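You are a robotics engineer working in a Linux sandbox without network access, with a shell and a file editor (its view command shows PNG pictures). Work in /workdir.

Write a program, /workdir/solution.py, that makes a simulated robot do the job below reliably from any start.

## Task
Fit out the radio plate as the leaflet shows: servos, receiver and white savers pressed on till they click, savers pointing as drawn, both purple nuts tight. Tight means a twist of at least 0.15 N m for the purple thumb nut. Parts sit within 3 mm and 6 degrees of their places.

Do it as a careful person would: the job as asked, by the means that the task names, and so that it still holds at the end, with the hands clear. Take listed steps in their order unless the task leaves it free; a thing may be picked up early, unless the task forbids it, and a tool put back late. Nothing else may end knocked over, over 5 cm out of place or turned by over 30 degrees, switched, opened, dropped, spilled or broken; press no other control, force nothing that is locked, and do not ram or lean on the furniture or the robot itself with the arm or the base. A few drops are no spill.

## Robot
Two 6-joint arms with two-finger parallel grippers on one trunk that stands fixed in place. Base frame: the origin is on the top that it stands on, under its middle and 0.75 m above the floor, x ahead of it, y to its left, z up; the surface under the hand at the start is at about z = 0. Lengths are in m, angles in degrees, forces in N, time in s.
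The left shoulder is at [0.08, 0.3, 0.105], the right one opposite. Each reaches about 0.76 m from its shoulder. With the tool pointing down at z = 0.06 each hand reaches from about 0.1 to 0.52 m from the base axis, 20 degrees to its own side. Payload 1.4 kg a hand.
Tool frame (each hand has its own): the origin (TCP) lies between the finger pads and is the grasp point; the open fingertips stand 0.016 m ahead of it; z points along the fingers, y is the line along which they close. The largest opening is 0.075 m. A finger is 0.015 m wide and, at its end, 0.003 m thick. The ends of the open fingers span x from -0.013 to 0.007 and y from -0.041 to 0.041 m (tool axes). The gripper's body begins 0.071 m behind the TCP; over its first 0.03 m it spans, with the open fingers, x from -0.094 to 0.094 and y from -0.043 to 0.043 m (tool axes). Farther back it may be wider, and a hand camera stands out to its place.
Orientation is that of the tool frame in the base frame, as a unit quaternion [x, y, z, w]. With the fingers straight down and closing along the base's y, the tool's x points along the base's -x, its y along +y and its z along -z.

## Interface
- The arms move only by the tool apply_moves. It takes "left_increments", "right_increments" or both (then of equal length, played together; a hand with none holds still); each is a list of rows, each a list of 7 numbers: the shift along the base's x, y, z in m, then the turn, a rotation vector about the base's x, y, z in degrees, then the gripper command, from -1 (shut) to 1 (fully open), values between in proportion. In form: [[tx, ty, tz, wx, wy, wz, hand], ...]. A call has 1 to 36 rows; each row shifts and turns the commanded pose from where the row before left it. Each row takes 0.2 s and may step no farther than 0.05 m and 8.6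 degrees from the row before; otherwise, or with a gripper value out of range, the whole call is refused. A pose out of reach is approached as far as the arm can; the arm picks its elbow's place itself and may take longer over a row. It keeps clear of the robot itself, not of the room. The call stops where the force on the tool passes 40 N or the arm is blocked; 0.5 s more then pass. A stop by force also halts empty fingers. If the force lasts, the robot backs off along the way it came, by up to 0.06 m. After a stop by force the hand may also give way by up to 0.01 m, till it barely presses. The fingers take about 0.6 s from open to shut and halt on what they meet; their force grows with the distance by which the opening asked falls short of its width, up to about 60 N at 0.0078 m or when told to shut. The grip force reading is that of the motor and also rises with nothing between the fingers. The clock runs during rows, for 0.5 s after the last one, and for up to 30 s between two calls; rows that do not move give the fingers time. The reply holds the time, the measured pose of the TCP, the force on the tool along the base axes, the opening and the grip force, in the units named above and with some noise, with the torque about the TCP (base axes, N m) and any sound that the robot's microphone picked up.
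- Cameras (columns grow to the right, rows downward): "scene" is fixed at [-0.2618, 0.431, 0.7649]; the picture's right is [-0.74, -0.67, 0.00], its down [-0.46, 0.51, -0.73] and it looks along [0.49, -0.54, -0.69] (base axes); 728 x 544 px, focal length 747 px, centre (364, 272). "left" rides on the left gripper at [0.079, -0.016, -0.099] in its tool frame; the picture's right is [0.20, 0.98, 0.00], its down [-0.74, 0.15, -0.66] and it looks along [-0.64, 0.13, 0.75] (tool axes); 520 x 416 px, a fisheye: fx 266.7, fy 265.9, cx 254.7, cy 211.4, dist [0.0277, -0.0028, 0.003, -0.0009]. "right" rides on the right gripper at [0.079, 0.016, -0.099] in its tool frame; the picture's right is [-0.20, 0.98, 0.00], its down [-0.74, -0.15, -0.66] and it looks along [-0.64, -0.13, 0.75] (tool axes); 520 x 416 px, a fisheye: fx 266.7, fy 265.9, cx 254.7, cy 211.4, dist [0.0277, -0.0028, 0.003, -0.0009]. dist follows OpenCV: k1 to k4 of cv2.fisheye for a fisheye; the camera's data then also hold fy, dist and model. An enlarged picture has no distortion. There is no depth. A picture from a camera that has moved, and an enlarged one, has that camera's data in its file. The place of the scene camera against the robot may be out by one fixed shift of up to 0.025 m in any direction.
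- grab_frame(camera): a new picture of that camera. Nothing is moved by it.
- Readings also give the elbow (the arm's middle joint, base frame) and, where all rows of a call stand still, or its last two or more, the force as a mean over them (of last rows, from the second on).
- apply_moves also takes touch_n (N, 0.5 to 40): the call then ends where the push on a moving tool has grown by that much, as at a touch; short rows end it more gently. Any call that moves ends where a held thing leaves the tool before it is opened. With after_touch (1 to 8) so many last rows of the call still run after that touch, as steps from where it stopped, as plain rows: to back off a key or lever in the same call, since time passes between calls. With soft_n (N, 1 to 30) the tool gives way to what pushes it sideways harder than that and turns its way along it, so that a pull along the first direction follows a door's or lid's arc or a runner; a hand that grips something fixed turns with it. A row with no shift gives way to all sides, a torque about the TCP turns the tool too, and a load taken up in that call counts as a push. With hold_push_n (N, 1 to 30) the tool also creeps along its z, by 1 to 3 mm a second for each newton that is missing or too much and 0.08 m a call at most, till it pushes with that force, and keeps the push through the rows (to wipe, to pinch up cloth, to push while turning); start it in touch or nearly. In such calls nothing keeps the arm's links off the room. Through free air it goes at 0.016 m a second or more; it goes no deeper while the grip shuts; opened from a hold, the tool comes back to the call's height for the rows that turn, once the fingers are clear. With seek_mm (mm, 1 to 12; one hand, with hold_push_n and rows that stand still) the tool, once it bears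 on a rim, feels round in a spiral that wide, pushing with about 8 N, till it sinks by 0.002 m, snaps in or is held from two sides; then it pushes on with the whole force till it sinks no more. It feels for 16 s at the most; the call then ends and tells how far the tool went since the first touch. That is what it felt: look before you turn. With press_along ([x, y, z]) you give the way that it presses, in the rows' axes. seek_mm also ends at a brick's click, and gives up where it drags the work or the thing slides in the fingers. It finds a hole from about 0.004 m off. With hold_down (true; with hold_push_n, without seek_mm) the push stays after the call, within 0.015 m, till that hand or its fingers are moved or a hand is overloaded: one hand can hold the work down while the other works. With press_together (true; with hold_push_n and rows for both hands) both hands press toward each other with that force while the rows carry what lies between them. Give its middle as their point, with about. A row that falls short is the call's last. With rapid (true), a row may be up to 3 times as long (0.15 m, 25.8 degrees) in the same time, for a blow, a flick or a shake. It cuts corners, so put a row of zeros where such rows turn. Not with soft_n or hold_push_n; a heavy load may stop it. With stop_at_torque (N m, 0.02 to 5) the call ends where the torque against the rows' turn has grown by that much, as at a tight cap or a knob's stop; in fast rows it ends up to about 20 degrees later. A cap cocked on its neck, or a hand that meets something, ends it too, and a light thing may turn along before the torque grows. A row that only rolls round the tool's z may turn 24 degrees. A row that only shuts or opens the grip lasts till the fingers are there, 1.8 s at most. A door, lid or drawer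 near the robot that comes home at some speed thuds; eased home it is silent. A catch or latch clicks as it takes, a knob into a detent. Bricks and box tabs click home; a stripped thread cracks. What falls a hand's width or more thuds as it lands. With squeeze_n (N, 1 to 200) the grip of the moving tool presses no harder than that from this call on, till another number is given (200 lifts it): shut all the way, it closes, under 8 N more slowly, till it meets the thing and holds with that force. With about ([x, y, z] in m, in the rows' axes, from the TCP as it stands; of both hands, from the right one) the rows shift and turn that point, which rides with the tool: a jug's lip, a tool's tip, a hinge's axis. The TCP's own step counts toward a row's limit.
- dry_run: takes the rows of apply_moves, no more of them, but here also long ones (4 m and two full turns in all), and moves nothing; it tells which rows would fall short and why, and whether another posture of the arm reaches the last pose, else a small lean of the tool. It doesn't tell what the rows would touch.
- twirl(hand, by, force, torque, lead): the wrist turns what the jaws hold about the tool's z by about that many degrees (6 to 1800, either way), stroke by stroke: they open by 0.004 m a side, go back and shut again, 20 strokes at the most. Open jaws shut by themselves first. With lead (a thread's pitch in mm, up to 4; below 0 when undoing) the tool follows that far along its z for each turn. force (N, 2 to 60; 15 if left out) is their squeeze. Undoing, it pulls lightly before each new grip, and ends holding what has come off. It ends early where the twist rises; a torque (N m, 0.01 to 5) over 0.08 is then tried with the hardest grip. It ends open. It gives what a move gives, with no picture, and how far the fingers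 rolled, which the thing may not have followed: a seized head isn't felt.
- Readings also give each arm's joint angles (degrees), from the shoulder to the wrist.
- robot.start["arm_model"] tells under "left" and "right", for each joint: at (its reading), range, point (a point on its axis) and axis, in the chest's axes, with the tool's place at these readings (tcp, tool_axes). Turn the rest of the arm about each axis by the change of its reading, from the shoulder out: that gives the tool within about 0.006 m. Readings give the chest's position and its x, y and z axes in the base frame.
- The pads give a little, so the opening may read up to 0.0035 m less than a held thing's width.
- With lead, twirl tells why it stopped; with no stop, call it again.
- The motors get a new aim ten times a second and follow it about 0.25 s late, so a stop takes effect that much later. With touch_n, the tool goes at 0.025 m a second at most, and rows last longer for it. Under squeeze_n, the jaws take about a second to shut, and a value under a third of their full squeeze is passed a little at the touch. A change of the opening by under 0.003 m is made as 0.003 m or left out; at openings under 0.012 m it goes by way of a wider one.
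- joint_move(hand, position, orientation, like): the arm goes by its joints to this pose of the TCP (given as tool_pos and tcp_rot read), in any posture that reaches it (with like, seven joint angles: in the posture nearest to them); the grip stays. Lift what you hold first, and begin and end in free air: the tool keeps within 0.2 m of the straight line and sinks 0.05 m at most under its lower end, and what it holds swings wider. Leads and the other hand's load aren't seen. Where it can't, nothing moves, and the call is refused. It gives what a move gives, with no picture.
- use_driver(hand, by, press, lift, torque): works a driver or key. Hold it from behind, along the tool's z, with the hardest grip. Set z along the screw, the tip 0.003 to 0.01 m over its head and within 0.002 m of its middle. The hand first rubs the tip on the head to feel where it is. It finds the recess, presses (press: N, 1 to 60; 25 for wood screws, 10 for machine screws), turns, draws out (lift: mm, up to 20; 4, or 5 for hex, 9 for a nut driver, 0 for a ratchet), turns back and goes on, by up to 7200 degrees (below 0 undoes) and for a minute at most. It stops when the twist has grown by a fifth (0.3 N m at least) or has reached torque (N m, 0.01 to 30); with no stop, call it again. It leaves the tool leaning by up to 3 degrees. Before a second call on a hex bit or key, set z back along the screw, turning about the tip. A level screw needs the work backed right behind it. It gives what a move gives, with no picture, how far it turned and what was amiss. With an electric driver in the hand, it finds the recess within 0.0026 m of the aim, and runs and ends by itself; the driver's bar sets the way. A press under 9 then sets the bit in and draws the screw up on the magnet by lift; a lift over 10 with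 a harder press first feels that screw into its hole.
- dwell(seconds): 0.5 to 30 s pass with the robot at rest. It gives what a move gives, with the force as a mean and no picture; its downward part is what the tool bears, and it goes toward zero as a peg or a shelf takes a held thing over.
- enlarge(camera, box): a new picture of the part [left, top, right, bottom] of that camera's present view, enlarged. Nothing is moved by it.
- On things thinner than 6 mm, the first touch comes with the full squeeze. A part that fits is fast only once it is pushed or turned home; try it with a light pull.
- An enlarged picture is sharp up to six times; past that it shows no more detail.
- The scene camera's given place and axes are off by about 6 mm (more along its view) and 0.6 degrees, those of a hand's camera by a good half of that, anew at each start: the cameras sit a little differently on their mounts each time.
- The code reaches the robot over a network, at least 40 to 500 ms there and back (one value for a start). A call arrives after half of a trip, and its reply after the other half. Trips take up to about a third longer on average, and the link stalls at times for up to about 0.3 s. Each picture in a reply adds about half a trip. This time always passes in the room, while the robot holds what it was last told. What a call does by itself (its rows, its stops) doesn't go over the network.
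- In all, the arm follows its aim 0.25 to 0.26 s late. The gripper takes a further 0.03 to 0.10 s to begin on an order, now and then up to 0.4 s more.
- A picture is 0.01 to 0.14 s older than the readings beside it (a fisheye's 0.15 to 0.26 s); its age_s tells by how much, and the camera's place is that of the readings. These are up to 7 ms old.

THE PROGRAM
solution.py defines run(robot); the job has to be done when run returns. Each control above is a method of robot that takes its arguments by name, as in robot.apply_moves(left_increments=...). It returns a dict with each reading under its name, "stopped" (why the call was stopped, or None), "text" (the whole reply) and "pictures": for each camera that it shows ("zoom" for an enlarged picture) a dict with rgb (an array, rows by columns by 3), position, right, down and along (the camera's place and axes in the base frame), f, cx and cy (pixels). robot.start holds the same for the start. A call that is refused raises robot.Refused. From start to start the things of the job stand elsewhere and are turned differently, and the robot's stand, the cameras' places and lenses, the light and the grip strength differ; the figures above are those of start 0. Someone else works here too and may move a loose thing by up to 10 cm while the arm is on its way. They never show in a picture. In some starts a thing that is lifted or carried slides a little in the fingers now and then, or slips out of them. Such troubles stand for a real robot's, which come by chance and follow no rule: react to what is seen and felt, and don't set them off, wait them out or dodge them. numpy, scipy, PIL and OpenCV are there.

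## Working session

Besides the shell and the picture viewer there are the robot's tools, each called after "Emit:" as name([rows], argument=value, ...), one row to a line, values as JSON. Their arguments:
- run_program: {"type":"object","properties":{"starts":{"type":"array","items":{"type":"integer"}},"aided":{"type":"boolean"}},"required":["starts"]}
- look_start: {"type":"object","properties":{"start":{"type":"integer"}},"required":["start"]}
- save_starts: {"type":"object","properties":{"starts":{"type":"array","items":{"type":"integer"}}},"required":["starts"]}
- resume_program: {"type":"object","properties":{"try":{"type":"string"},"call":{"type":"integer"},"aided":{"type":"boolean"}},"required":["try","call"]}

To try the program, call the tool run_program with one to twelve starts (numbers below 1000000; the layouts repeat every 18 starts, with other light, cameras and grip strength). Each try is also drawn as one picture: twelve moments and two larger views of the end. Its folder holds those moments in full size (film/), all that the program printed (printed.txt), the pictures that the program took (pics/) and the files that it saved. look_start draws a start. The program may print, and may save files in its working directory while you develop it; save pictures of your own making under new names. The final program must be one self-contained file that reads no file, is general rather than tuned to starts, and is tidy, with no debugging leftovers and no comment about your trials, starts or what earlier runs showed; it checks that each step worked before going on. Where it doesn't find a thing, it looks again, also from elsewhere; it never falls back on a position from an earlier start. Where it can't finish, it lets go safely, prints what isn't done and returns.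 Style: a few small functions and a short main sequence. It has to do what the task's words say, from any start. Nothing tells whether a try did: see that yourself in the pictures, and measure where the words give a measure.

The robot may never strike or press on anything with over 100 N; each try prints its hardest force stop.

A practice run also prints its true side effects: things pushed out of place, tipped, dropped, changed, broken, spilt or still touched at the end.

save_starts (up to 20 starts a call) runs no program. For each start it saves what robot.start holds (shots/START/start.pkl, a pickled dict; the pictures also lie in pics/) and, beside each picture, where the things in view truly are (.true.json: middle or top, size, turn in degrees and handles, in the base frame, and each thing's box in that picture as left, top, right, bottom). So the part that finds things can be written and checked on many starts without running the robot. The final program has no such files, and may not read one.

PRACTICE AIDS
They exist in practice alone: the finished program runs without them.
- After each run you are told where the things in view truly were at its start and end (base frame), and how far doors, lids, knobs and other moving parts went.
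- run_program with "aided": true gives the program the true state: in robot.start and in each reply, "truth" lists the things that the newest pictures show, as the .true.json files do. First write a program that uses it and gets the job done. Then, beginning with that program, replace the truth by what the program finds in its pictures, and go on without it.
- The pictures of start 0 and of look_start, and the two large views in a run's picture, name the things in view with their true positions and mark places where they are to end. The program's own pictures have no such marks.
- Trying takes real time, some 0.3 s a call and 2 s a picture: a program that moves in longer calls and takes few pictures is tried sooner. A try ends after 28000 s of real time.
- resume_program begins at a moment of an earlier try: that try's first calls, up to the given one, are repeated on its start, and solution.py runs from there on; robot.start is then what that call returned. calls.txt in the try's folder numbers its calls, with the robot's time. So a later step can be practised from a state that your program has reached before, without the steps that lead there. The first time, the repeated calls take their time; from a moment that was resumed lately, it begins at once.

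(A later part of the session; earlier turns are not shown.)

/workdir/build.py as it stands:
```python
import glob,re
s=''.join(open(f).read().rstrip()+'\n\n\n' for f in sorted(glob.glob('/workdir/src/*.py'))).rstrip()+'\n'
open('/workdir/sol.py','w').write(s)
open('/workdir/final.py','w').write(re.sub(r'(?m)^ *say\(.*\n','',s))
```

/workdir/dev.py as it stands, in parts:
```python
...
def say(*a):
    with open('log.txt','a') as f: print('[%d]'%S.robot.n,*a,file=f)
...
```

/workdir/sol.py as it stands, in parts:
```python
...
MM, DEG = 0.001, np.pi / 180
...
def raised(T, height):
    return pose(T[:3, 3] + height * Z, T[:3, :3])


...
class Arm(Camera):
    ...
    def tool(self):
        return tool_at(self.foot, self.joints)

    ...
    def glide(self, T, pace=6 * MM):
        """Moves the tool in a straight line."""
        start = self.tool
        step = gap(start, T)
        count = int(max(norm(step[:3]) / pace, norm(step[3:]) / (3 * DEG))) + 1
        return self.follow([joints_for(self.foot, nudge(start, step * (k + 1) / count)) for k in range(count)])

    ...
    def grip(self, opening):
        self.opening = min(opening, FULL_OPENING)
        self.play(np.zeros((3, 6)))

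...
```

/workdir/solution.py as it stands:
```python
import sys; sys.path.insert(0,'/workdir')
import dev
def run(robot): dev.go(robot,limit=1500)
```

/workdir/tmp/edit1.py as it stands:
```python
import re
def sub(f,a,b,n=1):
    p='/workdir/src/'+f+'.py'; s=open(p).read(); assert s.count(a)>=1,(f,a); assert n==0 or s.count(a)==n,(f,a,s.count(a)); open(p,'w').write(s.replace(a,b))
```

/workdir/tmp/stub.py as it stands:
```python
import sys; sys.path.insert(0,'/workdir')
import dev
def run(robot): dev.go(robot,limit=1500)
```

```bash
cd /workdir; for f in runs/03[78]_start*/log.txt runs/04[01]_start*/log.txt; do awk -v r=$(basename $(dirname $f)) '/PLAN/{name=$3" "$4; fin=($NF=="None")?"fit":"move"; tilt=$6; want=1} /see_loose/{loc=$0; sub(/.*\[ */,"",loc); sub(/\].*/,"",loc)} want&&/see_held/{ s=$0; sub(/^[^ ]* /,"",s); if (s ~ /\[/) {sub(/.*\[ */,"",s); split(s,a,/[] ]+/); if (a[3]>3.5||a[3]<-3.5) print r,$1,name,fin,tilt,"dx",a[1],"dz",a[3],"at",loc}; want=0; n++} END{print "N",n}' $f; done > tmp/dz.txt; grep -v "^N" tmp/dz.txt; awk '/^N/{s+=$2} END{print s}' tmp/dz.txt
```

```text
037_start73 [151] red servo move 40 dx -6. dz 4.6 at 192.9 -213.9    7.4
037_start73 [324] purple nut fit 0 dx 0.1 dz 4.5 at 401.1 -141.5    5.2
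037_start80 [152] blue servo move 40 dx -0.5 dz 4.5 at 325.8 -388.6    6.6
037_start82 [65] blue servo fit 0 dx -1.8 dz -3.6 at 177.7  78.9  22.1
037_start87 [211] red servo move -45 dx 14.5 dz 11.6 at 356.5  78.9   5.6
038_start73 [161] red servo move 40 dx -6. dz 4.8 at 193.9 -217.1    7.8
038_start73 [179] red servo fit 0 dx -1.7 dz -3.9 at 319.3 157.9  20.2
038_start80 [173] blue servo move 40 dx -1.4 dz 4. at 326.2 -388.7    7. 
038_start80 [390] yellow bar fit 0 dx -2.6 dz 3.7 at 178.9 -544.9    3.8
038_start93 [196] green receiver fit 12 dx 2. dz -6.9 at 480.2   2.2  10.3
038_start94 [163] red servo move -40 dx 2.5 dz 4.9 at 356.2  97.5   6.9
038_start96 [381] purple nut fit 0 dx 1.1 dz 4.5 at 409.8  37.6   8.3
038_start99 [222] orange battery fit 0 dx 0.7 dz -4.9 at 467.1 -404.    14.9
041_start206 [126] blue servo move 40 dx -1.2 dz 3.7 at 328.5 -387.8    6.4
041_start206 [317] yellow bar fit 0 dx -3.3 dz 4.3 at 179.  -542.5    2.9
041_start206 [402] purple nut fit 0 dx -2.7 dz -4.4 at 354.3 -598.5    7.3
041_start209 [698] white saver fit 0 dx 3.6 dz -3.6 at 392.8  48.1   4.6
041_start219 [71] blue servo move 40 dx 1.3 dz 3.7 at 398.7 -80.9   9.6
041_start219 [207] green receiver fit 12 dx 1.7 dz -6.1 at 485.6   3.2  10.5
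041_start220 [175] red servo move -40 dx -0.5 dz 4.7 at 357.   97.3   6.6
041_start224 [56] blue servo move 40 dx -0.5 dz 3.9 at 330.4 -390.2    7.2
041_start225 [187] red servo move -45 dx 7.1 dz 3.7 at 499.5  72.   13.6
446
```

```bash
cd /workdir/tmp; python3 - <<'EOF'
from edit1 import sub
sub('d_arm','''    def press(self, force):''','''    def lower(self, T):
        """Glides down to T, and makes up for the height that the joints miss by sticking or slipping."""
        goal = T
        for _ in range(3):
            self.glide(goal, 3 * MM)
            missed = T[2, 3] - self.tool[2, 3]
            say('lower', missed / MM)
            if abs(missed) < 2.5 * MM:
                return
            goal = raised(goal, 0.6 * np.clip(missed, -6 * MM, 6 * MM))

    def press(self, force):''')
sub('i_carry','''        arm.glide(T, 3 * MM)
        arm.grip(0)''','''        arm.lower(T)
        arm.grip(0)''')
sub('g_bench','np.abs(arm.joints - goal).max() > 3 * DEG','np.abs(arm.joints - goal).max() > 4 * DEG')
EOF
cd ..; python3 build.py; cp tmp/stub.py solution.py
```

```text
(no output)
```

Emit:
run_program(starts=[219,221,231,224,234,235,245,246,247,251,239,237], aided=true)

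```text
start 219: the program ran to its end; ended at 1702 s after 704 calls; force stops 0; side effects: none; picture: runs/044_start219/film.png
truly, at the start (base frame, m): radio plate middle [0.255, -0.189, 0.045], turned -111.0 degrees; orange battery pack middle [0.307, 0.003, 0.015], turned -93.0 degrees; yellow battery bar middle [0.285, -0.35, 0.004], turned -63.0 degrees; blue servo middle [0.417, -0.019, 0.01], turned 112.0 degrees; white servo saver middle [0.408, -0.158, 0.006], turned -132.0 degrees; red servo middle [0.111, 0.03, 0.01], turned -134.0 degrees; white servo saver middle [0.428, 0.047, 0.006], turned 0.0 degrees; green receiver middle [0.482, -0.001, 0.009], turned -126.0 degrees; purple thumb nut middle [0.425, -0.296, 0.008], turned 162.0 degrees; purple thumb nut middle [0.209, -0.366, 0.008], turned 155.0 degrees; intake trumpet middle [0.409, 0.273, 0.021], turned -90.0 degrees; intake trumpet middle [0.405, 0.325, 0.021], turned -90.0 degrees; intake trumpet middle [0.405, 0.221, 0.021], turned -90.0 degrees; brass thumb nut middle [0.47, 0.31, 0.008], turned -90.0 degrees; cylinder head middle [0.324, 0.25, 0.017], turned -90.0 degrees; brass thumb nut middle [0.47, 0.245, 0.008], turned -90.0 degrees
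truly, at the end (base frame, m): radio plate middle [0.255, -0.19, 0.045], turned -111.0 degrees; orange battery pack middle [0.231, -0.251, 0.057], turned -111.0 degrees; yellow battery bar middle [0.231, -0.252, 0.076], turned -112.0 degrees; blue servo middle [0.282, -0.121, 0.038], turned -111.0 degrees; white servo saver middle [0.249, -0.156, 0.062], turned -111.0 degrees; red servo middle [0.266, -0.162, 0.038], turned -111.0 degrees; white servo saver middle [0.264, -0.114, 0.062], turned -111.0 degrees; green receiver middle [0.25, -0.203, 0.052], turned -111.0 degrees; purple thumb nut middle [0.264, -0.264, 0.087], turned 176.0 degrees; purple thumb nut middle [0.199, -0.239, 0.087], turned -111.0 degrees; cylinder head middle [0.324, 0.25, 0.017], turned -90.0 degrees; intake trumpet middle [0.405, 0.221, 0.021], turned -90.0 degrees; intake trumpet middle [0.409, 0.169, 0.021], turned -90.0 degrees; brass thumb nut middle [0.47, 0.31, 0.008], turned -90.0 degrees; engine crankcase middle [0.345, 0.47, 0.07], turned -90.0 degrees; brass thumb nut middle [0.47, 0.245, 0.008], turned -90.0 degrees
Setback with the steering servo: it does not lie as it did.
The radio plate is fitted out.

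start 221: the program ran to its end; ended at 2221 s after 849 calls; force stops 1, the hardest at 40 N; side effects: none; picture: runs/044_start221/film.png
truly, at the start (base frame, m): radio plate middle [0.36, -0.178, 0.045], turned -7.0 degrees; orange battery pack middle [0.259, 0.005, 0.015], turned 75.0 degrees; yellow battery bar middle [0.269, -0.325, 0.004], turned -80.0 degrees; blue servo middle [0.155, -0.254, 0.01], turned 55.0 degrees; white servo saver middle [0.508, 0.143, 0.006], turned -149.0 degrees; red servo middle [0.164, 0.027, 0.01], turned -117.0 degrees; white servo saver middle [0.269, 0.067, 0.006], turned -15.0 degrees; green receiver middle [0.412, 0.06, 0.009], turned 144.0 degrees; purple thumb nut middle [0.357, -0.321, 0.008], turned 139.0 degrees; purple thumb nut middle [0.381, -0.079, 0.008], turned -14.0 degrees; intake trumpet middle [0.355, 0.271, 0.021], turned -90.0 degrees; intake trumpet middle [0.359, 0.323, 0.021], turned -90.0 degrees; brass thumb nut middle [0.42, 0.295, 0.008], turned -90.0 degrees; intake trumpet middle [0.359, 0.219, 0.021], turned -90.0 degrees; brass thumb nut middle [0.42, 0.36, 0.008], turned -90.0 degrees; intake trumpet middle [0.355, 0.375, 0.021], turned -90.0 degrees
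truly, at the end (base frame, m): radio plate middle [0.36, -0.177, 0.045], turned -7.0 degrees; orange battery pack middle [0.426, -0.186, 0.057], turned 172.0 degrees; yellow battery bar middle [0.426, -0.185, 0.076], turned 173.0 degrees; blue servo middle [0.287, -0.168, 0.038], turned -7.0 degrees; white servo saver middle [0.328, -0.192, 0.062], turned -7.0 degrees; red servo middle [0.33, -0.173, 0.038], turned -7.0 degrees; white servo saver middle [0.284, -0.186, 0.062], turned -8.0 degrees; green receiver middle [0.374, -0.179, 0.052], turned -8.0 degrees; purple thumb nut middle [0.421, -0.221, 0.087], turned -165.0 degrees; purple thumb nut middle [0.43, -0.151, 0.087], turned 32.0 degrees; cylinder head middle [0.274, 0.3, 0.017], turned -90.0 degrees; intake trumpet middle [0.355, 0.271, 0.021], turned -90.0 degrees; intake trumpet middle [0.359, 0.323, 0.021], turned -90.0 degrees; intake trumpet middle [0.361, 0.221, 0.021], turned -90.0 degrees; intake trumpet middle [0.355, 0.375, 0.021], turned -90.0 degrees; brass thumb nut middle [0.42, 0.295, 0.008], turned -90.0 degrees
Setback with the steering servo: a move was cut short.
Setback with the steering servo: a move was cut short.
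Setback with the steering servo: a move was cut short.
Setback with the steering servo: the grasp missed.
Setback with the steering servo: a move was cut short.
Setback with the battery: a move was cut short.
Setback with the steering saver: it does not lie as it did.
The radio plate is fitted out.

start 231: the program ran to its end; ended at 1864 s after 846 calls; force stops 0; side effects: none; picture: runs/044_start231/film.png
truly, at the start (base frame, m): radio plate middle [0.334, -0.134, 0.045], turned -90.0 degrees; orange battery pack middle [0.142, -0.228, 0.015], turned 155.0 degrees; yellow battery bar middle [0.229, -0.369, 0.004], turned -103.0 degrees; blue servo middle [0.431, 0.076, 0.01], turned 29.0 degrees; white servo saver middle [0.421, -0.271, 0.006], turned 35.0 degrees; red servo middle [0.228, -0.184, 0.01], turned -81.0 degrees; white servo saver middle [0.494, -0.18, 0.006], turned 170.0 degrees; green receiver middle [0.176, 0.001, 0.009], turned 4.0 degrees; purple thumb nut middle [0.436, -0.003, 0.008], turned -59.0 degrees; purple thumb nut middle [0.402, -0.345, 0.008], turned -117.0 degrees; intake trumpet middle [0.409, 0.273, 0.021], turned -90.0 degrees; intake trumpet middle [0.405, 0.325, 0.021], turned -90.0 degrees; intake trumpet middle [0.405, 0.221, 0.021], turned -90.0 degrees; brass thumb nut middle [0.47, 0.31, 0.008], turned -90.0 degrees; cylinder head middle [0.324, 0.25, 0.017], turned -90.0 degrees; brass thumb nut middle [0.47, 0.245, 0.008], turned -90.0 degrees
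truly, at the end (base frame, m): radio plate middle [0.329, -0.142, 0.045], turned -94.0 degrees; orange battery pack middle [0.323, -0.208, 0.057], turned -94.0 degrees; yellow battery bar middle [0.323, -0.207, 0.076], turned -95.0 degrees; blue servo middle [0.334, -0.068, 0.038], turned -95.0 degrees; white servo saver middle [0.313, -0.111, 0.062], turned -93.0 degrees; red servo middle [0.331, -0.112, 0.038], turned -95.0 degrees; white servo saver middle [0.316, -0.066, 0.062], turned -94.0 degrees; green receiver middle [0.327, -0.156, 0.052], turned -95.0 degrees; purple thumb nut middle [0.358, -0.21, 0.087], turned -142.0 degrees; purple thumb nut middle [0.289, -0.205, 0.087], turned -24.0 degrees; intake trumpet middle [0.409, 0.273, 0.021], turned -90.0 degrees; intake trumpet middle [0.405, 0.325, 0.021], turned -90.0 degrees; intake trumpet middle [0.405, 0.221, 0.021], turned -90.0 degrees; brass thumb nut middle [0.47, 0.31, 0.008], turned -90.0 degrees; cylinder head middle [0.324, 0.25, 0.017], turned -90.0 degrees; brass thumb nut middle [0.47, 0.245, 0.008], turned -90.0 degrees
Setback with the first nut: a move was cut short.
Setback with the first nut: the plate is not where it was.
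The radio plate is fitted out.

start 224: the program ran to its end; ended at 1803 s after 989 calls; force stops 0; side effects: none; picture: runs/044_start224/film.png
truly, at the start (base frame, m): radio plate middle [0.348, -0.185, 0.045], turned 82.0 degrees; orange battery pack middle [0.164, -0.349, 0.015], turned -145.0 degrees; yellow battery bar middle [0.188, -0.531, 0.004], turned -100.0 degrees; blue servo middle [0.336, -0.376, 0.01], turned 18.0 degrees; white servo saver middle [0.428, -0.325, 0.006], turned 67.0 degrees; red servo middle [0.461, -0.187, 0.01], turned 59.0 degrees; white servo saver middle [0.245, -0.164, 0.006], turned 92.0 degrees; green receiver middle [0.458, -0.572, 0.009], turned 74.0 degrees; purple thumb nut middle [0.364, -0.588, 0.008], turned -172.0 degrees; purple thumb nut middle [0.481, -0.409, 0.008], turned -31.0 degrees; camshaft middle [0.45, 0.27, 0.019], turned -90.0 degrees; engine crankcase middle [0.345, 0.27, 0.07], turned -90.0 degrees; crankshaft middle [0.487, 0.269, 0.025], turned -90.0 degrees; wooden shaft rest middle [0.47, 0.27, 0.015], turned -90.0 degrees; intake trumpet middle [0.405, 0.125, 0.021], turned -90.0 degrees; brass thumb nut middle [0.47, 0.11, 0.008], turned -90.0 degrees
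truly, at the end (base frame, m): radio plate middle [0.137, 0.079, 0.046], turned 44.0 degrees; orange battery pack middle [0.176, 0.133, 0.044], turned 44.0 degrees; yellow battery bar middle [0.164, 0.146, 0.044], turned -137.0 degrees; blue servo middle [0.088, 0.023, 0.046], turned 43.0 degrees; white servo saver middle [0.428, -0.325, 0.006], turned 67.0 degrees; red servo middle [0.12, 0.053, 0.046], turned 44.0 degrees; purple thumb nut middle [0.364, -0.588, 0.008], turned -172.0 degrees; purple thumb nut middle [0.169, 0.119, 0.008], turned -44.0 degrees; engine crankcase middle [0.345, 0.27, 0.07], turned -90.0 degrees; camshaft middle [0.45, 0.27, 0.019], turned -90.0 degrees; crankshaft middle [0.487, 0.269, 0.025], turned -90.0 degrees; wooden shaft rest middle [0.47, 0.27, 0.015], turned -90.0 degrees; cylinder block middle [0.33, 0.49, 0.02], turned -90.0 degrees; intake trumpet middle [0.405, 0.125, 0.021], turned -90.0 degrees; cylinder head middle [0.336, 0.074, 0.017], turned -90.0 degrees; intake trumpet middle [0.409, 0.073, 0.021], turned -90.0 degrees
Setback with the steering servo: it does not lie as it did.
Setback with the steering servo: it does not lie as it did.
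Setback with the steering servo: it does not lie as it did.
Setback with the speed servo: it does not lie as it did.
Setback with the speed servo: it does not lie as it did.
Setback with the speed servo: it does not lie as it did.
Setback with the battery: it does not go in.
Setback with the first nut: something is in the way.
Setback with the first nut: a move was cut short.
Setback with the first nut: a move was cut short.
Setback with the first nut: a move was cut short.
Setback with the first nut: it does not lie as it did.
Setback with the first nut: a move was cut short.
Setback with the first nut: a move was cut short.
Setback with the first nut: it does not lie as it did.
Setback with the first nut: it is not to be found.
Setback with the first nut: it is not to be found.
Setback with the first nut: it is not to be found.
Setback with the first nut: it is not to be found.
Not done (too many setbacks): the first nut, the second nut, tightening the nuts, the steering saver, the speed saver.

start 234: the program ran to its end; ended at 1489 s after 696 calls; force stops 0; side effects: none; picture: runs/044_start234/film.png
truly, at the start (base frame, m): radio plate middle [0.155, -0.12, 0.045], turned -65.0 degrees; orange battery pack middle [0.278, -0.219, 0.015], turned -4.0 degrees; yellow battery bar middle [0.352, -0.147, 0.004], turned -64.0 degrees; blue servo middle [0.379, 0.07, 0.01], turned -31.0 degrees; white servo saver middle [0.065, 0.061, 0.006], turned -52.0 degrees; red servo middle [0.166, 0.069, 0.01], turned 44.0 degrees; white servo saver middle [0.328, -0.083, 0.006], turned 131.0 degrees; green receiver middle [0.277, -0.029, 0.009], turned -9.0 degrees; purple thumb nut middle [0.332, -0.217, 0.008], turned -94.0 degrees; purple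 thumb nut middle [0.368, -0.332, 0.008], turned 101.0 degrees; intake trumpet middle [0.355, 0.271, 0.021], turned -90.0 degrees; intake trumpet middle [0.359, 0.323, 0.021], turned -90.0 degrees; brass thumb nut middle [0.42, 0.295, 0.008], turned -90.0 degrees; intake trumpet middle [0.359, 0.219, 0.021], turned -90.0 degrees; brass thumb nut middle [0.42, 0.36, 0.008], turned -90.0 degrees; intake trumpet middle [0.355, 0.375, 0.021], turned -90.0 degrees
truly, at the end (base frame, m): radio plate middle [0.155, -0.119, 0.045], turned -64.0 degrees; orange battery pack middle [0.183, -0.179, 0.057], turned 116.0 degrees; yellow battery bar middle [0.183, -0.179, 0.076], turned -65.0 degrees; blue servo middle [0.123, -0.053, 0.038], turned -64.0 degrees; white servo saver middle [0.107, -0.061, 0.062], turned -64.0 degrees; red servo middle [0.142, -0.092, 0.038], turned -65.0 degrees; white servo saver middle [0.126, -0.1, 0.062], turned -64.0 degrees; green receiver middle [0.161, -0.132, 0.052], turned -64.0 degrees; purple thumb nut middle [0.215, -0.164, 0.087], turned -110.0 degrees; purple thumb nut middle [0.152, -0.194, 0.087], turned 176.0 degrees; intake trumpet middle [0.355, 0.271, 0.021], turned -90.0 degrees; intake trumpet middle [0.359, 0.323, 0.021], turned -90.0 degrees; brass thumb nut middle [0.42, 0.295, 0.008], turned -90.0 degrees; intake trumpet middle [0.359, 0.219, 0.021], turned -90.0 degrees; brass thumb nut middle [0.42, 0.36, 0.008], turned -90.0 degrees; intake trumpet middle [0.355, 0.375, 0.021], turned -90.0 degrees
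Setback with the battery: it does not lie as it did.
The radio plate is fitted out.

start 235: the program ran to its end; ended at 1843 s after 860 calls; force stops 0; side effects: none; picture: runs/044_start235/film.png
truly, at the start (base frame, m): radio plate middle [0.186, 0.058, 0.045], turned -145.0 degrees; orange battery pack middle [0.305, -0.206, 0.015], turned -9.0 degrees; yellow battery bar middle [0.274, -0.328, 0.004], turned -87.0 degrees; blue servo middle [0.272, -0.114, 0.01], turned 117.0 degrees; white servo saver middle [0.215, -0.12, 0.006], turned 1.0 degrees; red servo middle [0.19, -0.215, 0.01], turned 64.0 degrees; white servo saver middle [0.335, -0.097, 0.006], turned -81.0 degrees; green receiver middle [0.367, 0.068, 0.009], turned 122.0 degrees; purple thumb nut middle [0.401, -0.142, 0.008], turned 30.0 degrees; purple thumb nut middle [0.397, -0.221, 0.008], turned 172.0 degrees; intake trumpet middle [0.355, 0.271, 0.021], turned -90.0 degrees; intake trumpet middle [0.359, 0.323, 0.021], turned -90.0 degrees; brass thumb nut middle [0.42, 0.295, 0.008], turned -90.0 degrees; intake trumpet middle [0.359, 0.219, 0.021], turned -90.0 degrees; brass thumb nut middle [0.42, 0.36, 0.008], turned -90.0 degrees; intake trumpet middle [0.355, 0.375, 0.021], turned -90.0 degrees
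truly, at the end (base frame, m): radio plate middle [0.183, 0.058, 0.045], turned -144.0 degrees; orange battery pack middle [0.13, 0.019, 0.057], turned 36.0 degrees; yellow battery bar middle [0.13, 0.019, 0.076], turned 36.0 degrees; blue servo middle [0.243, 0.101, 0.038], turned -144.0 degrees; white servo saver middle [0.197, 0.09, 0.062], turned -144.0 degrees; red servo middle [0.207, 0.075, 0.038], turned -144.0 degrees; white servo saver middle [0.232, 0.116, 0.062], turned -143.0 degrees; green receiver middle [0.172, 0.049, 0.052], turned -144.0 degrees; purple thumb nut middle [0.109, 0.047, 0.087], turned 57.0 degrees; purple thumb nut middle [0.15, -0.009, 0.087], turned -37.0 degrees; intake trumpet middle [0.355, 0.271, 0.021], turned -90.0 degrees; cylinder head middle [0.274, 0.3, 0.017], turned -90.0 degrees; intake trumpet middle [0.359, 0.323, 0.021], turned -90.0 degrees; intake trumpet middle [0.359, 0.219, 0.021], turned -90.0 degrees; intake trumpet middle [0.355, 0.375, 0.021], turned -90.0 degrees; brass thumb nut middle [0.42, 0.295, 0.008], turned -90.0 degrees
The radio plate is fitted out.

start 245: the program ran to its end; ended at 1502 s after 696 calls; force stops 0; side effects: none; picture: runs/044_start245/film.png
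truly, at the start (base frame, m): radio plate middle [0.254, -0.073, 0.045], turned -94.0 degrees; orange battery pack middle [0.352, -0.278, 0.015], turned 15.0 degrees; yellow battery bar middle [0.181, -0.223, 0.004], turned -60.0 degrees; blue servo middle [0.225, 0.177, 0.01], turned -145.0 degrees; white servo saver middle [0.163, -0.021, 0.006], turned 148.0 degrees; red servo middle [0.382, -0.015, 0.01], turned 115.0 degrees; white servo saver middle [0.397, 0.045, 0.006], turned -74.0 degrees; green receiver middle [0.463, 0.214, 0.009], turned -150.0 degrees; purple thumb nut middle [0.285, -0.225, 0.008], turned 158.0 degrees; purple thumb nut middle [0.405, -0.089, 0.008], turned 50.0 degrees; intake trumpet middle [0.355, 0.271, 0.021], turned -90.0 degrees; intake trumpet middle [0.359, 0.323, 0.021], turned -90.0 degrees; brass thumb nut middle [0.42, 0.295, 0.008], turned -90.0 degrees; intake trumpet middle [0.359, 0.219, 0.021], turned -90.0 degrees; brass thumb nut middle [0.42, 0.36, 0.008], turned -90.0 degrees; intake trumpet middle [0.355, 0.375, 0.021], turned -90.0 degrees
truly, at the end (base frame, m): radio plate middle [0.254, -0.073, 0.045], turned -94.0 degrees; orange battery pack middle [0.249, -0.139, 0.057], turned -94.0 degrees; yellow battery bar middle [0.249, -0.139, 0.076], turned -94.0 degrees; blue servo middle [0.26, 0.001, 0.038], turned -94.0 degrees; white servo saver middle [0.238, -0.042, 0.062], turned -94.0 degrees; red servo middle [0.257, -0.043, 0.038], turned -94.0 degrees; white servo saver middle [0.242, 0.002, 0.062], turned -94.0 degrees; green receiver middle [0.253, -0.087, 0.052], turned -94.0 degrees; purple thumb nut middle [0.285, -0.141, 0.087], turned -135.0 degrees; purple thumb nut middle [0.215,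 -0.136, 0.087], turned -166.0 degrees; intake trumpet middle [0.359, 0.323, 0.021], turned -90.0 degrees; intake trumpet middle [0.355, 0.271, 0.021], turned -90.0 degrees; cylinder head middle [0.274, 0.3, 0.017], turned -90.0 degrees; intake trumpet middle [0.355, 0.375, 0.021], turned -90.0 degrees; intake trumpet middle [0.359, 0.219, 0.021], turned -90.0 degrees; brass thumb nut middle [0.42, 0.295, 0.008], turned -90.0 degrees
The radio plate is fitted out.

start 246: the program ran to its end; ended at 1511 s after 705 calls; force stops 0; side effects: none; picture: runs/044_start246/film.png
truly, at the start (base frame, m): radio plate middle [0.187, -0.089, 0.045], turned -114.0 degrees; orange battery pack middle [0.329, -0.06, 0.015], turned 92.0 degrees; yellow battery bar middle [0.343, -0.348, 0.004], turned -99.0 degrees; blue servo middle [0.325, -0.135, 0.01], turned 28.0 degrees; white servo saver middle [0.42, -0.322, 0.006], turned 78.0 degrees; red servo middle [0.32, 0.078, 0.01], turned 41.0 degrees; white servo saver middle [0.182, 0.067, 0.006], turned -138.0 degrees; green receiver middle [0.36, -0.235, 0.009], turned 0.0 degrees; purple thumb nut middle [0.338, 0.006, 0.008], turned 51.0 degrees; purple thumb nut middle [0.489, -0.354, 0.008], turned 131.0 degrees; intake trumpet middle [0.409, 0.273, 0.021], turned -90.0 degrees; intake trumpet middle [0.405, 0.325, 0.021], turned -90.0 degrees; intake trumpet middle [0.405, 0.221, 0.021], turned -90.0 degrees; brass thumb nut middle [0.47, 0.31, 0.008], turned -90.0 degrees; cylinder head middle [0.324, 0.25, 0.017], turned -90.0 degrees; brass thumb nut middle [0.47, 0.245, 0.008], turned -90.0 degrees
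truly, at the end (base frame, m): radio plate middle [0.187, -0.09, 0.045], turned -115.0 degrees; orange battery pack middle [0.16, -0.15, 0.057], turned -115.0 degrees; yellow battery bar middle [0.159, -0.15, 0.076], turned -115.0 degrees; blue servo middle [0.218, -0.023, 0.038], turned -116.0 degrees; white servo saver middle [0.183, -0.056, 0.062], turned -115.0 degrees; red servo middle [0.2, -0.063, 0.038], turned -115.0 degrees; white servo saver middle [0.202, -0.016, 0.062], turned -115.0 degrees; green receiver middle [0.181, -0.103, 0.052], turned -115.0 degrees; purple thumb nut middle [0.191, -0.165, 0.087], turned 26.0 degrees; purple thumb nut middle [0.128, -0.136, 0.087], turned -116.0 degrees; intake trumpet middle [0.409, 0.273, 0.021], turned -90.0 degrees; intake trumpet middle [0.405, 0.325, 0.021], turned -90.0 degrees; intake trumpet middle [0.405, 0.221, 0.021], turned -90.0 degrees; brass thumb nut middle [0.47, 0.31, 0.008], turned -90.0 degrees; cylinder head middle [0.324, 0.25, 0.017], turned -90.0 degrees; brass thumb nut middle [0.47, 0.245, 0.008], turned -90.0 degrees
Setback with the steering servo: it does not lie as it did.
Setback with the speed servo: it does not lie as it did.
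Setback with the speed saver: it does not lie as it did.
The radio plate is fitted out.

start 247: the program ran to its end; ended at 1623 s after 765 calls; force stops 0; side effects: none; picture: runs/044_start247/film.png
truly, at the start (base frame, m): radio plate middle [0.183, -0.081, 0.045], turned -175.0 degrees; orange battery pack middle [0.412, -0.244, 0.015], turned -64.0 degrees; yellow battery bar middle [0.437, -0.307, 0.004], turned -102.0 degrees; blue servo middle [0.494, -0.035, 0.01], turned -65.0 degrees; white servo saver middle [0.282, -0.266, 0.006], turned -49.0 degrees; red servo middle [0.379, 0.055, 0.01], turned -75.0 degrees; white servo saver middle [0.345, -0.059, 0.006], turned 172.0 degrees; green receiver middle [0.472, -0.182, 0.009], turned 110.0 degrees; purple thumb nut middle [0.497, -0.254, 0.008], turned 112.0 degrees; purple thumb nut middle [0.347, -0.175, 0.008], turned -1.0 degrees; intake trumpet middle [0.409, 0.273, 0.021], turned -90.0 degrees; intake trumpet middle [0.405, 0.325, 0.021], turned -90.0 degrees; intake trumpet middle [0.405, 0.221, 0.021], turned -90.0 degrees; brass thumb nut middle [0.47, 0.31, 0.008], turned -90.0 degrees; cylinder head middle [0.324, 0.25, 0.017], turned -90.0 degrees; brass thumb nut middle [0.47, 0.245, 0.008], turned -90.0 degrees
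truly, at the end (base frame, m): radio plate middle [0.184, -0.073, 0.045], turned -179.0 degrees; orange battery pack middle [0.119, -0.075, 0.057], turned 1.0 degrees; yellow battery bar middle [0.119, -0.075, 0.076], turned 1.0 degrees; blue servo middle [0.258, -0.072, 0.038], turned -179.0 degrees; white servo saver middle [0.258, -0.054, 0.062], turned -179.0 degrees; red servo middle [0.214, -0.073, 0.038], turned -179.0 degrees; white servo saver middle [0.214, -0.054, 0.062], turned -179.0 degrees; green receiver middle [0.17, -0.073, 0.052], turned -179.0 degrees; purple thumb nut middle [0.118, -0.039, 0.087], turned -125.0 degrees; purple thumb nut middle [0.119, -0.109, 0.087], turned 54.0 degrees; intake trumpet middle [0.409, 0.273, 0.021], turned -90.0 degrees; intake trumpet middle [0.405, 0.325, 0.021], turned -90.0 degrees; intake trumpet middle [0.405, 0.221, 0.021], turned -90.0 degrees; brass thumb nut middle [0.47, 0.31, 0.008], turned -90.0 degrees; cylinder head middle [0.324, 0.25, 0.017], turned -90.0 degrees; brass thumb nut middle [0.47, 0.245, 0.008], turned -90.0 degrees
The radio plate is fitted out.

start 251: the program ran to its end; ended at 1527 s after 659 calls; force stops 0; side effects: none; picture: runs/044_start251/film.png
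truly, at the start (base frame, m): radio plate middle [0.27, -0.19, 0.045], turned -174.0 degrees; orange battery pack middle [0.472, -0.268, 0.015], turned 115.0 degrees; yellow battery bar middle [0.253, -0.351, 0.004], turned -115.0 degrees; blue servo middle [0.426, -0.033, 0.01], turned 11.0 degrees; white servo saver middle [0.298, 0.073, 0.006], turned 1.0 degrees; red servo middle [0.126, 0.086, 0.01], turned -54.0 degrees; white servo saver middle [0.248, 0.103, 0.006], turned -67.0 degrees; green receiver middle [0.412, -0.095, 0.009], turned 121.0 degrees; purple thumb nut middle [0.409, -0.16, 0.008], turned -119.0 degrees; purple thumb nut middle [0.46, -0.327, 0.008], turned -164.0 degrees; intake trumpet middle [0.409, 0.273, 0.021], turned -90.0 degrees; intake trumpet middle [0.405, 0.325, 0.021], turned -90.0 degrees; intake trumpet middle [0.405, 0.221, 0.021], turned -90.0 degrees; brass thumb nut middle [0.47, 0.31, 0.008], turned -90.0 degrees; cylinder head middle [0.324, 0.25, 0.017], turned -90.0 degrees; brass thumb nut middle [0.47, 0.245, 0.008], turned -90.0 degrees
truly, at the end (base frame, m): radio plate middle [0.269, -0.19, 0.045], turned -174.0 degrees; orange battery pack middle [0.204, -0.197, 0.057], turned -174.0 degrees; yellow battery bar middle [0.204, -0.197, 0.076], turned 6.0 degrees; blue servo middle [0.343, -0.182, 0.038], turned -174.0 degrees; white servo saver middle [0.297, -0.168, 0.062], turned -175.0 degrees; red servo middle [0.299, -0.186, 0.038], turned -174.0 degrees; white servo saver middle [0.341, -0.163, 0.062], turned -174.0 degrees; green receiver middle [0.255, -0.191, 0.052], turned -174.0 degrees; purple thumb nut middle [0.207, -0.231, 0.087], turned -27.0 degrees; purple thumb nut middle [0.2, -0.162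, 0.087], turned -78.0 degrees; intake trumpet middle [0.409, 0.273, 0.021], turned -90.0 degrees; intake trumpet middle [0.405, 0.325, 0.021], turned -90.0 degrees; intake trumpet middle [0.405, 0.221, 0.021], turned -90.0 degrees; brass thumb nut middle [0.47, 0.31, 0.008], turned -90.0 degrees; cylinder head middle [0.324, 0.25, 0.017], turned -90.0 degrees; brass thumb nut middle [0.47, 0.245, 0.008], turned -90.0 degrees
The radio plate is fitted out.

start 239: the program ran to its end; ended at 1664 s after 774 calls; force stops 0; side effects: none; picture: runs/044_start239/film.png
truly, at the start (base frame, m): radio plate middle [0.36, -0.178, 0.045], turned -7.0 degrees; orange battery pack middle [0.259, 0.005, 0.015], turned 75.0 degrees; yellow battery bar middle [0.269, -0.325, 0.004], turned -80.0 degrees; blue servo middle [0.155, -0.254, 0.01], turned 55.0 degrees; white servo saver middle [0.508, 0.143, 0.006], turned -149.0 degrees; red servo middle [0.164, 0.027, 0.01], turned -117.0 degrees; white servo saver middle [0.269, 0.067, 0.006], turned -15.0 degrees; green receiver middle [0.412, 0.06, 0.009], turned 144.0 degrees; purple thumb nut middle [0.357, -0.321, 0.008], turned 139.0 degrees; purple thumb nut middle [0.381, -0.079, 0.008], turned -14.0 degrees; intake trumpet middle [0.355, 0.271, 0.021], turned -90.0 degrees; intake trumpet middle [0.359, 0.323, 0.021], turned -90.0 degrees; brass thumb nut middle [0.42, 0.295, 0.008], turned -90.0 degrees; intake trumpet middle [0.359, 0.219, 0.021], turned -90.0 degrees; brass thumb nut middle [0.42, 0.36, 0.008], turned -90.0 degrees; intake trumpet middle [0.355, 0.375, 0.021], turned -90.0 degrees
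truly, at the end (base frame, m): radio plate middle [0.36, -0.177, 0.045], turned -8.0 degrees; orange battery pack middle [0.425, -0.187, 0.057], turned 172.0 degrees; yellow battery bar middle [0.425, -0.186, 0.076], turned 172.0 degrees; blue servo middle [0.286, -0.167, 0.038], turned -9.0 degrees; white servo saver middle [0.327, -0.191, 0.062], turned -8.0 degrees; red servo middle [0.33, -0.173, 0.038], turned -9.0 degrees; white servo saver middle [0.284, -0.185, 0.062], turned -8.0 degrees; green receiver middle [0.374, -0.179, 0.052], turned -8.0 degrees; purple thumb nut middle [0.42, -0.221, 0.087], turned -131.0 degrees; purple thumb nut middle [0.43, -0.152, 0.087], turned 29.0 degrees; cylinder head middle [0.274, 0.3, 0.017], turned -90.0 degrees; intake trumpet middle [0.355, 0.271, 0.021], turned -90.0 degrees; intake trumpet middle [0.359, 0.323, 0.021], turned -90.0 degrees; intake trumpet middle [0.355, 0.375, 0.021], turned -90.0 degrees; intake trumpet middle [0.359, 0.219, 0.021], turned -90.0 degrees; brass thumb nut middle [0.42, 0.295, 0.008], turned -90.0 degrees
The radio plate is fitted out.

start 237: the program ran to its end; ended at 1433 s after 657 calls; force stops 0; side effects: none; picture: runs/044_start237/film.png
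truly, at the start (base frame, m): radio plate middle [0.255, -0.189, 0.045], turned -111.0 degrees; orange battery pack middle [0.307, 0.003, 0.015], turned -93.0 degrees; yellow battery bar middle [0.285, -0.35, 0.004], turned -63.0 degrees; blue servo middle [0.417, -0.019, 0.01], turned 112.0 degrees; white servo saver middle [0.408, -0.158, 0.006], turned -132.0 degrees; red servo middle [0.111, 0.03, 0.01], turned -134.0 degrees; white servo saver middle [0.428, 0.047, 0.006], turned 0.0 degrees; green receiver middle [0.482, -0.001, 0.009], turned -126.0 degrees; purple thumb nut middle [0.425, -0.296, 0.008], turned 162.0 degrees; purple thumb nut middle [0.209, -0.366, 0.008], turned 155.0 degrees; intake trumpet middle [0.409, 0.273, 0.021], turned -90.0 degrees; intake trumpet middle [0.405, 0.325, 0.021], turned -90.0 degrees; intake trumpet middle [0.405, 0.221, 0.021], turned -90.0 degrees; brass thumb nut middle [0.47, 0.31, 0.008], turned -90.0 degrees; cylinder head middle [0.324, 0.25, 0.017], turned -90.0 degrees; brass thumb nut middle [0.47, 0.245, 0.008], turned -90.0 degrees
truly, at the end (base frame, m): radio plate middle [0.254, -0.19, 0.045], turned -111.0 degrees; orange battery pack middle [0.23, -0.251, 0.057], turned -112.0 degrees; yellow battery bar middle [0.23, -0.251, 0.076], turned -112.0 degrees; blue servo middle [0.281, -0.121, 0.038], turned -112.0 degrees; white servo saver middle [0.248, -0.156, 0.062], turned -111.0 degrees; red servo middle [0.265, -0.162, 0.038], turned -112.0 degrees; white servo saver middle [0.264, -0.115, 0.062], turned -111.0 degrees; green receiver middle [0.249, -0.203, 0.052], turned -111.0 degrees; purple thumb nut middle [0.198, -0.239, 0.087], turned -59.0 degrees; purple thumb nut middle [0.263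, -0.264, 0.087], turned -154.0 degrees; intake trumpet middle [0.409, 0.273, 0.021], turned -90.0 degrees; intake trumpet middle [0.405, 0.325, 0.021], turned -90.0 degrees; intake trumpet middle [0.405, 0.221, 0.021], turned -90.0 degrees; brass thumb nut middle [0.47, 0.31, 0.008], turned -90.0 degrees; cylinder head middle [0.324, 0.25, 0.017], turned -90.0 degrees; brass thumb nut middle [0.47, 0.245, 0.008], turned -90.0 degrees
The radio plate is fitted out.
```

```bash
cd /workdir; grep -E "SETBACK|PLAN|>>|STEP|placed|loose " runs/044_start224/log.txt | uniq | cut -c1-220 | head -90
```

```text
[0] STEP 1 t 0.0
[41] STEP 2 t 67.7
[42] PLAN blue servo right 40 [0. 0.] [220.  20.   0.]
[44] loose blue servo 0.68 0.80 [  0.1   0.    0.1  10.1 179.4   1.1]
[44] see_loose score 0.80/376 FAILED 1.9s
[44] SETBACK it does not lie as it did
[50] PLAN blue servo right 0 [0. 0.] [261.3 -74.3  10. ]
[52] loose blue servo 0.80 0.79 [-0.  -0.   0.   0.1 -0.   0. ]
[52] see_loose score 0.80/390 [ 334.6 -390.5    9.9] 2.1s
[65] PLAN blue servo right -45 [0. 0.] [220.  20.   0.]
[67] loose blue servo 0.43 0.46 [-28.3  -8.5  -2.3 -41.1 174.4   0.9]
[67] see_loose score 0.46/286 FAILED 3.0s
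[67] SETBACK it does not lie as it did
[73] PLAN blue servo right 0 [0. 0.] [214.3  41.3  10. ]
[75] loose blue servo 0.57 0.81 [ 37.   10.1   0.1 -47.6 173.4  -0.5]
[75] see_loose score 0.81/313 FAILED 2.2s
[75] SETBACK it does not lie as it did
[81] PLAN blue servo left 40 [0. 0.] [180. -40.   0.]
[112] PLAN blue servo left 40 [0. 0.] [180. -40.   0.]
[114] loose blue servo 0.66 0.66 [ 0.1 -0.3 -0.3 -1.  -0.3  0.1]
[114] see_loose score 0.66/381 [242.4 -87.    9.7] 1.5s
[130] PLAN blue servo right 0 [0. 0.] None
[133] loose blue servo 0.66 0.65 [ 0.1 -0.3 -0.3 -0.5  0.1 -0.4]
[133] see_loose score 0.66/385 [180.5 -31.3  24.6] 2.2s
[180]   >> apply_moves heard: snap
[182] STEP 3 t 388.8
[183] PLAN red servo right -12 [0. 0.] [185.7 121.3  10. ]
[185] loose red servo 0.73 0.85 [   0.1    0.    -0.1 -110.5  141.9    0.7]
[185] see_loose score 0.85/312 FAILED 1.6s
[185] SETBACK it does not lie as it did
[191] PLAN red servo right 0 [0. 0.] [185.7 121.3  10. ]
[193] loose red servo 0.82 0.82 [ 0.  0.  0. -0.  0. -0.]
[193] see_loose score 0.82/314 [ 461.4 -197.5   10.1] 2.0s
[208] PLAN red servo right -45 [0. 0.] [ 380. -500.    0.]
[210] loose red servo 0.20 0.24 [-18.2 -34.3  -2.5   0.6   0.  119.9]
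[210] see_loose score 0.24/271 FAILED 1.6s
[210] SETBACK it does not lie as it did
[220] PLAN red servo right -40 [0. 0.] [ 380. -500.    0.]
[222] loose red servo 0.21 0.27 [-11.    2.5   0.1  -0.1   0.1  14.6]
[222] see_loose score 0.27/377 FAILED 1.6s
[222] SETBACK it does not lie as it did
[232] PLAN red servo right 0 [0. 0.] [160.9 -51.   10. ]
[234] loose red servo 0.82 0.82 [ 0. -0. -0.  0. -0. -0.]
[234] see_loose score 0.82/313 [182.3  99.7  16. ] 2.3s
[252] PLAN red servo left 40 [0. 0.] [180. -40.   0.]
[255] loose red servo 0.75 0.67 [  0.   -0.1  -0.  154.5  91.8  -4.8]
[255] see_loose score 0.75/389 [180.3 -48.8   8.5] 2.2s
[276] PLAN red servo right 0 [0. 0.] None
[279] loose red servo 0.63 0.61 [-1.5  0.9  2.1  0.   0.4  0.3]
[279] see_loose score 0.63/369 [182.8 -30.9  22.2] 2.1s
[310]   >> apply_moves heard: snap
[312] STEP 4 t 701.5
[315] PLAN green receiver right -12 [0. 0.] None
[317] loose green receiver 0.79 0.80 [ 0.3 -0.  -0.3  0.1 -0.2  0.1]
[317] see_loose score 0.80/254 [ 454.  -587.4    7.4] 1.8s
[345]   >> apply_moves heard: snap
[347] STEP 5 t 767.4
[348] PLAN orange battery right 24 [0. 0.] [180. 100.   0.]
[350] loose orange battery 0.80 0.80 [-0.  0.  0.  0.  0. -0.]
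[350] see_loose score 0.80/169 [ 158.6 -362.5   15.6] 1.3s
[364] PLAN orange battery right 0 [0. 0.] None
[366] loose orange battery 0.52 0.52 [0. 0. 0. 0. 0. 0.]
[366] see_loose score 0.52/180 [183.4 100.1  13.2] 1.3s
[496] SETBACK it does not go in
[509] PLAN orange battery right 0 [0. 0.] None
[511] loose orange battery 0.65 0.65 [   0.    -0.    -0.     0.1   -0.2 -180. ]
[511] see_loose score 0.65/180 [185.4  98.2  18.9] 1.4s
[542] placed [-2.3  1.   2.2 -0.   1.1  0. ] 1.7009968334020942
[542] see_placed score 0.73/355  3.0s
[542] STEP 6 t 1097.7
[543] PLAN yellow bar right 0 [0. 0.] None
[545] loose yellow bar 0.70 0.70 [-0.  0.  0. -0.  0.  0.]
[545] see_loose score 0.70/238 [ 183.4 -546.2    2.8] 1.1s
[573] placed [ 0.1 -0.2 -0.3 -1.1  0.4  0.1] 0.22791334698282453
[573] see_placed score 0.79/321  2.4s
[573] STEP 7 t 1153.6
[574] PLAN purple nut right 0 [0. 0.] None
[576] loose purple nut 0.68 0.68 [-0.  -0.1  0.1  0.1  0.3 35.8]
[576] see_loose score 0.68/176 [ 477.1 -422.5    4.9] 1.1s
[630] SETBACK something is in the way
[635] SETBACK a move was cut short
[640] SETBACK a move was cut short
[645] SETBACK a move was cut short
[656] PLAN purple nut right 0 [0. 0.] None
[658] loose purple nut 0.19 0.19 [-0.1  0.2 -0.4 -0.  -0.   7.6]
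[658] see_loose score 0.19/164 FAILED 1.1s
[658] SETBACK it does not lie as it did
[676] PLAN purple nut right 0 [0. 0.] None
[677] SETBACK a move was cut short
[683] PLAN purple nut right 0 [0. 0.] None
```

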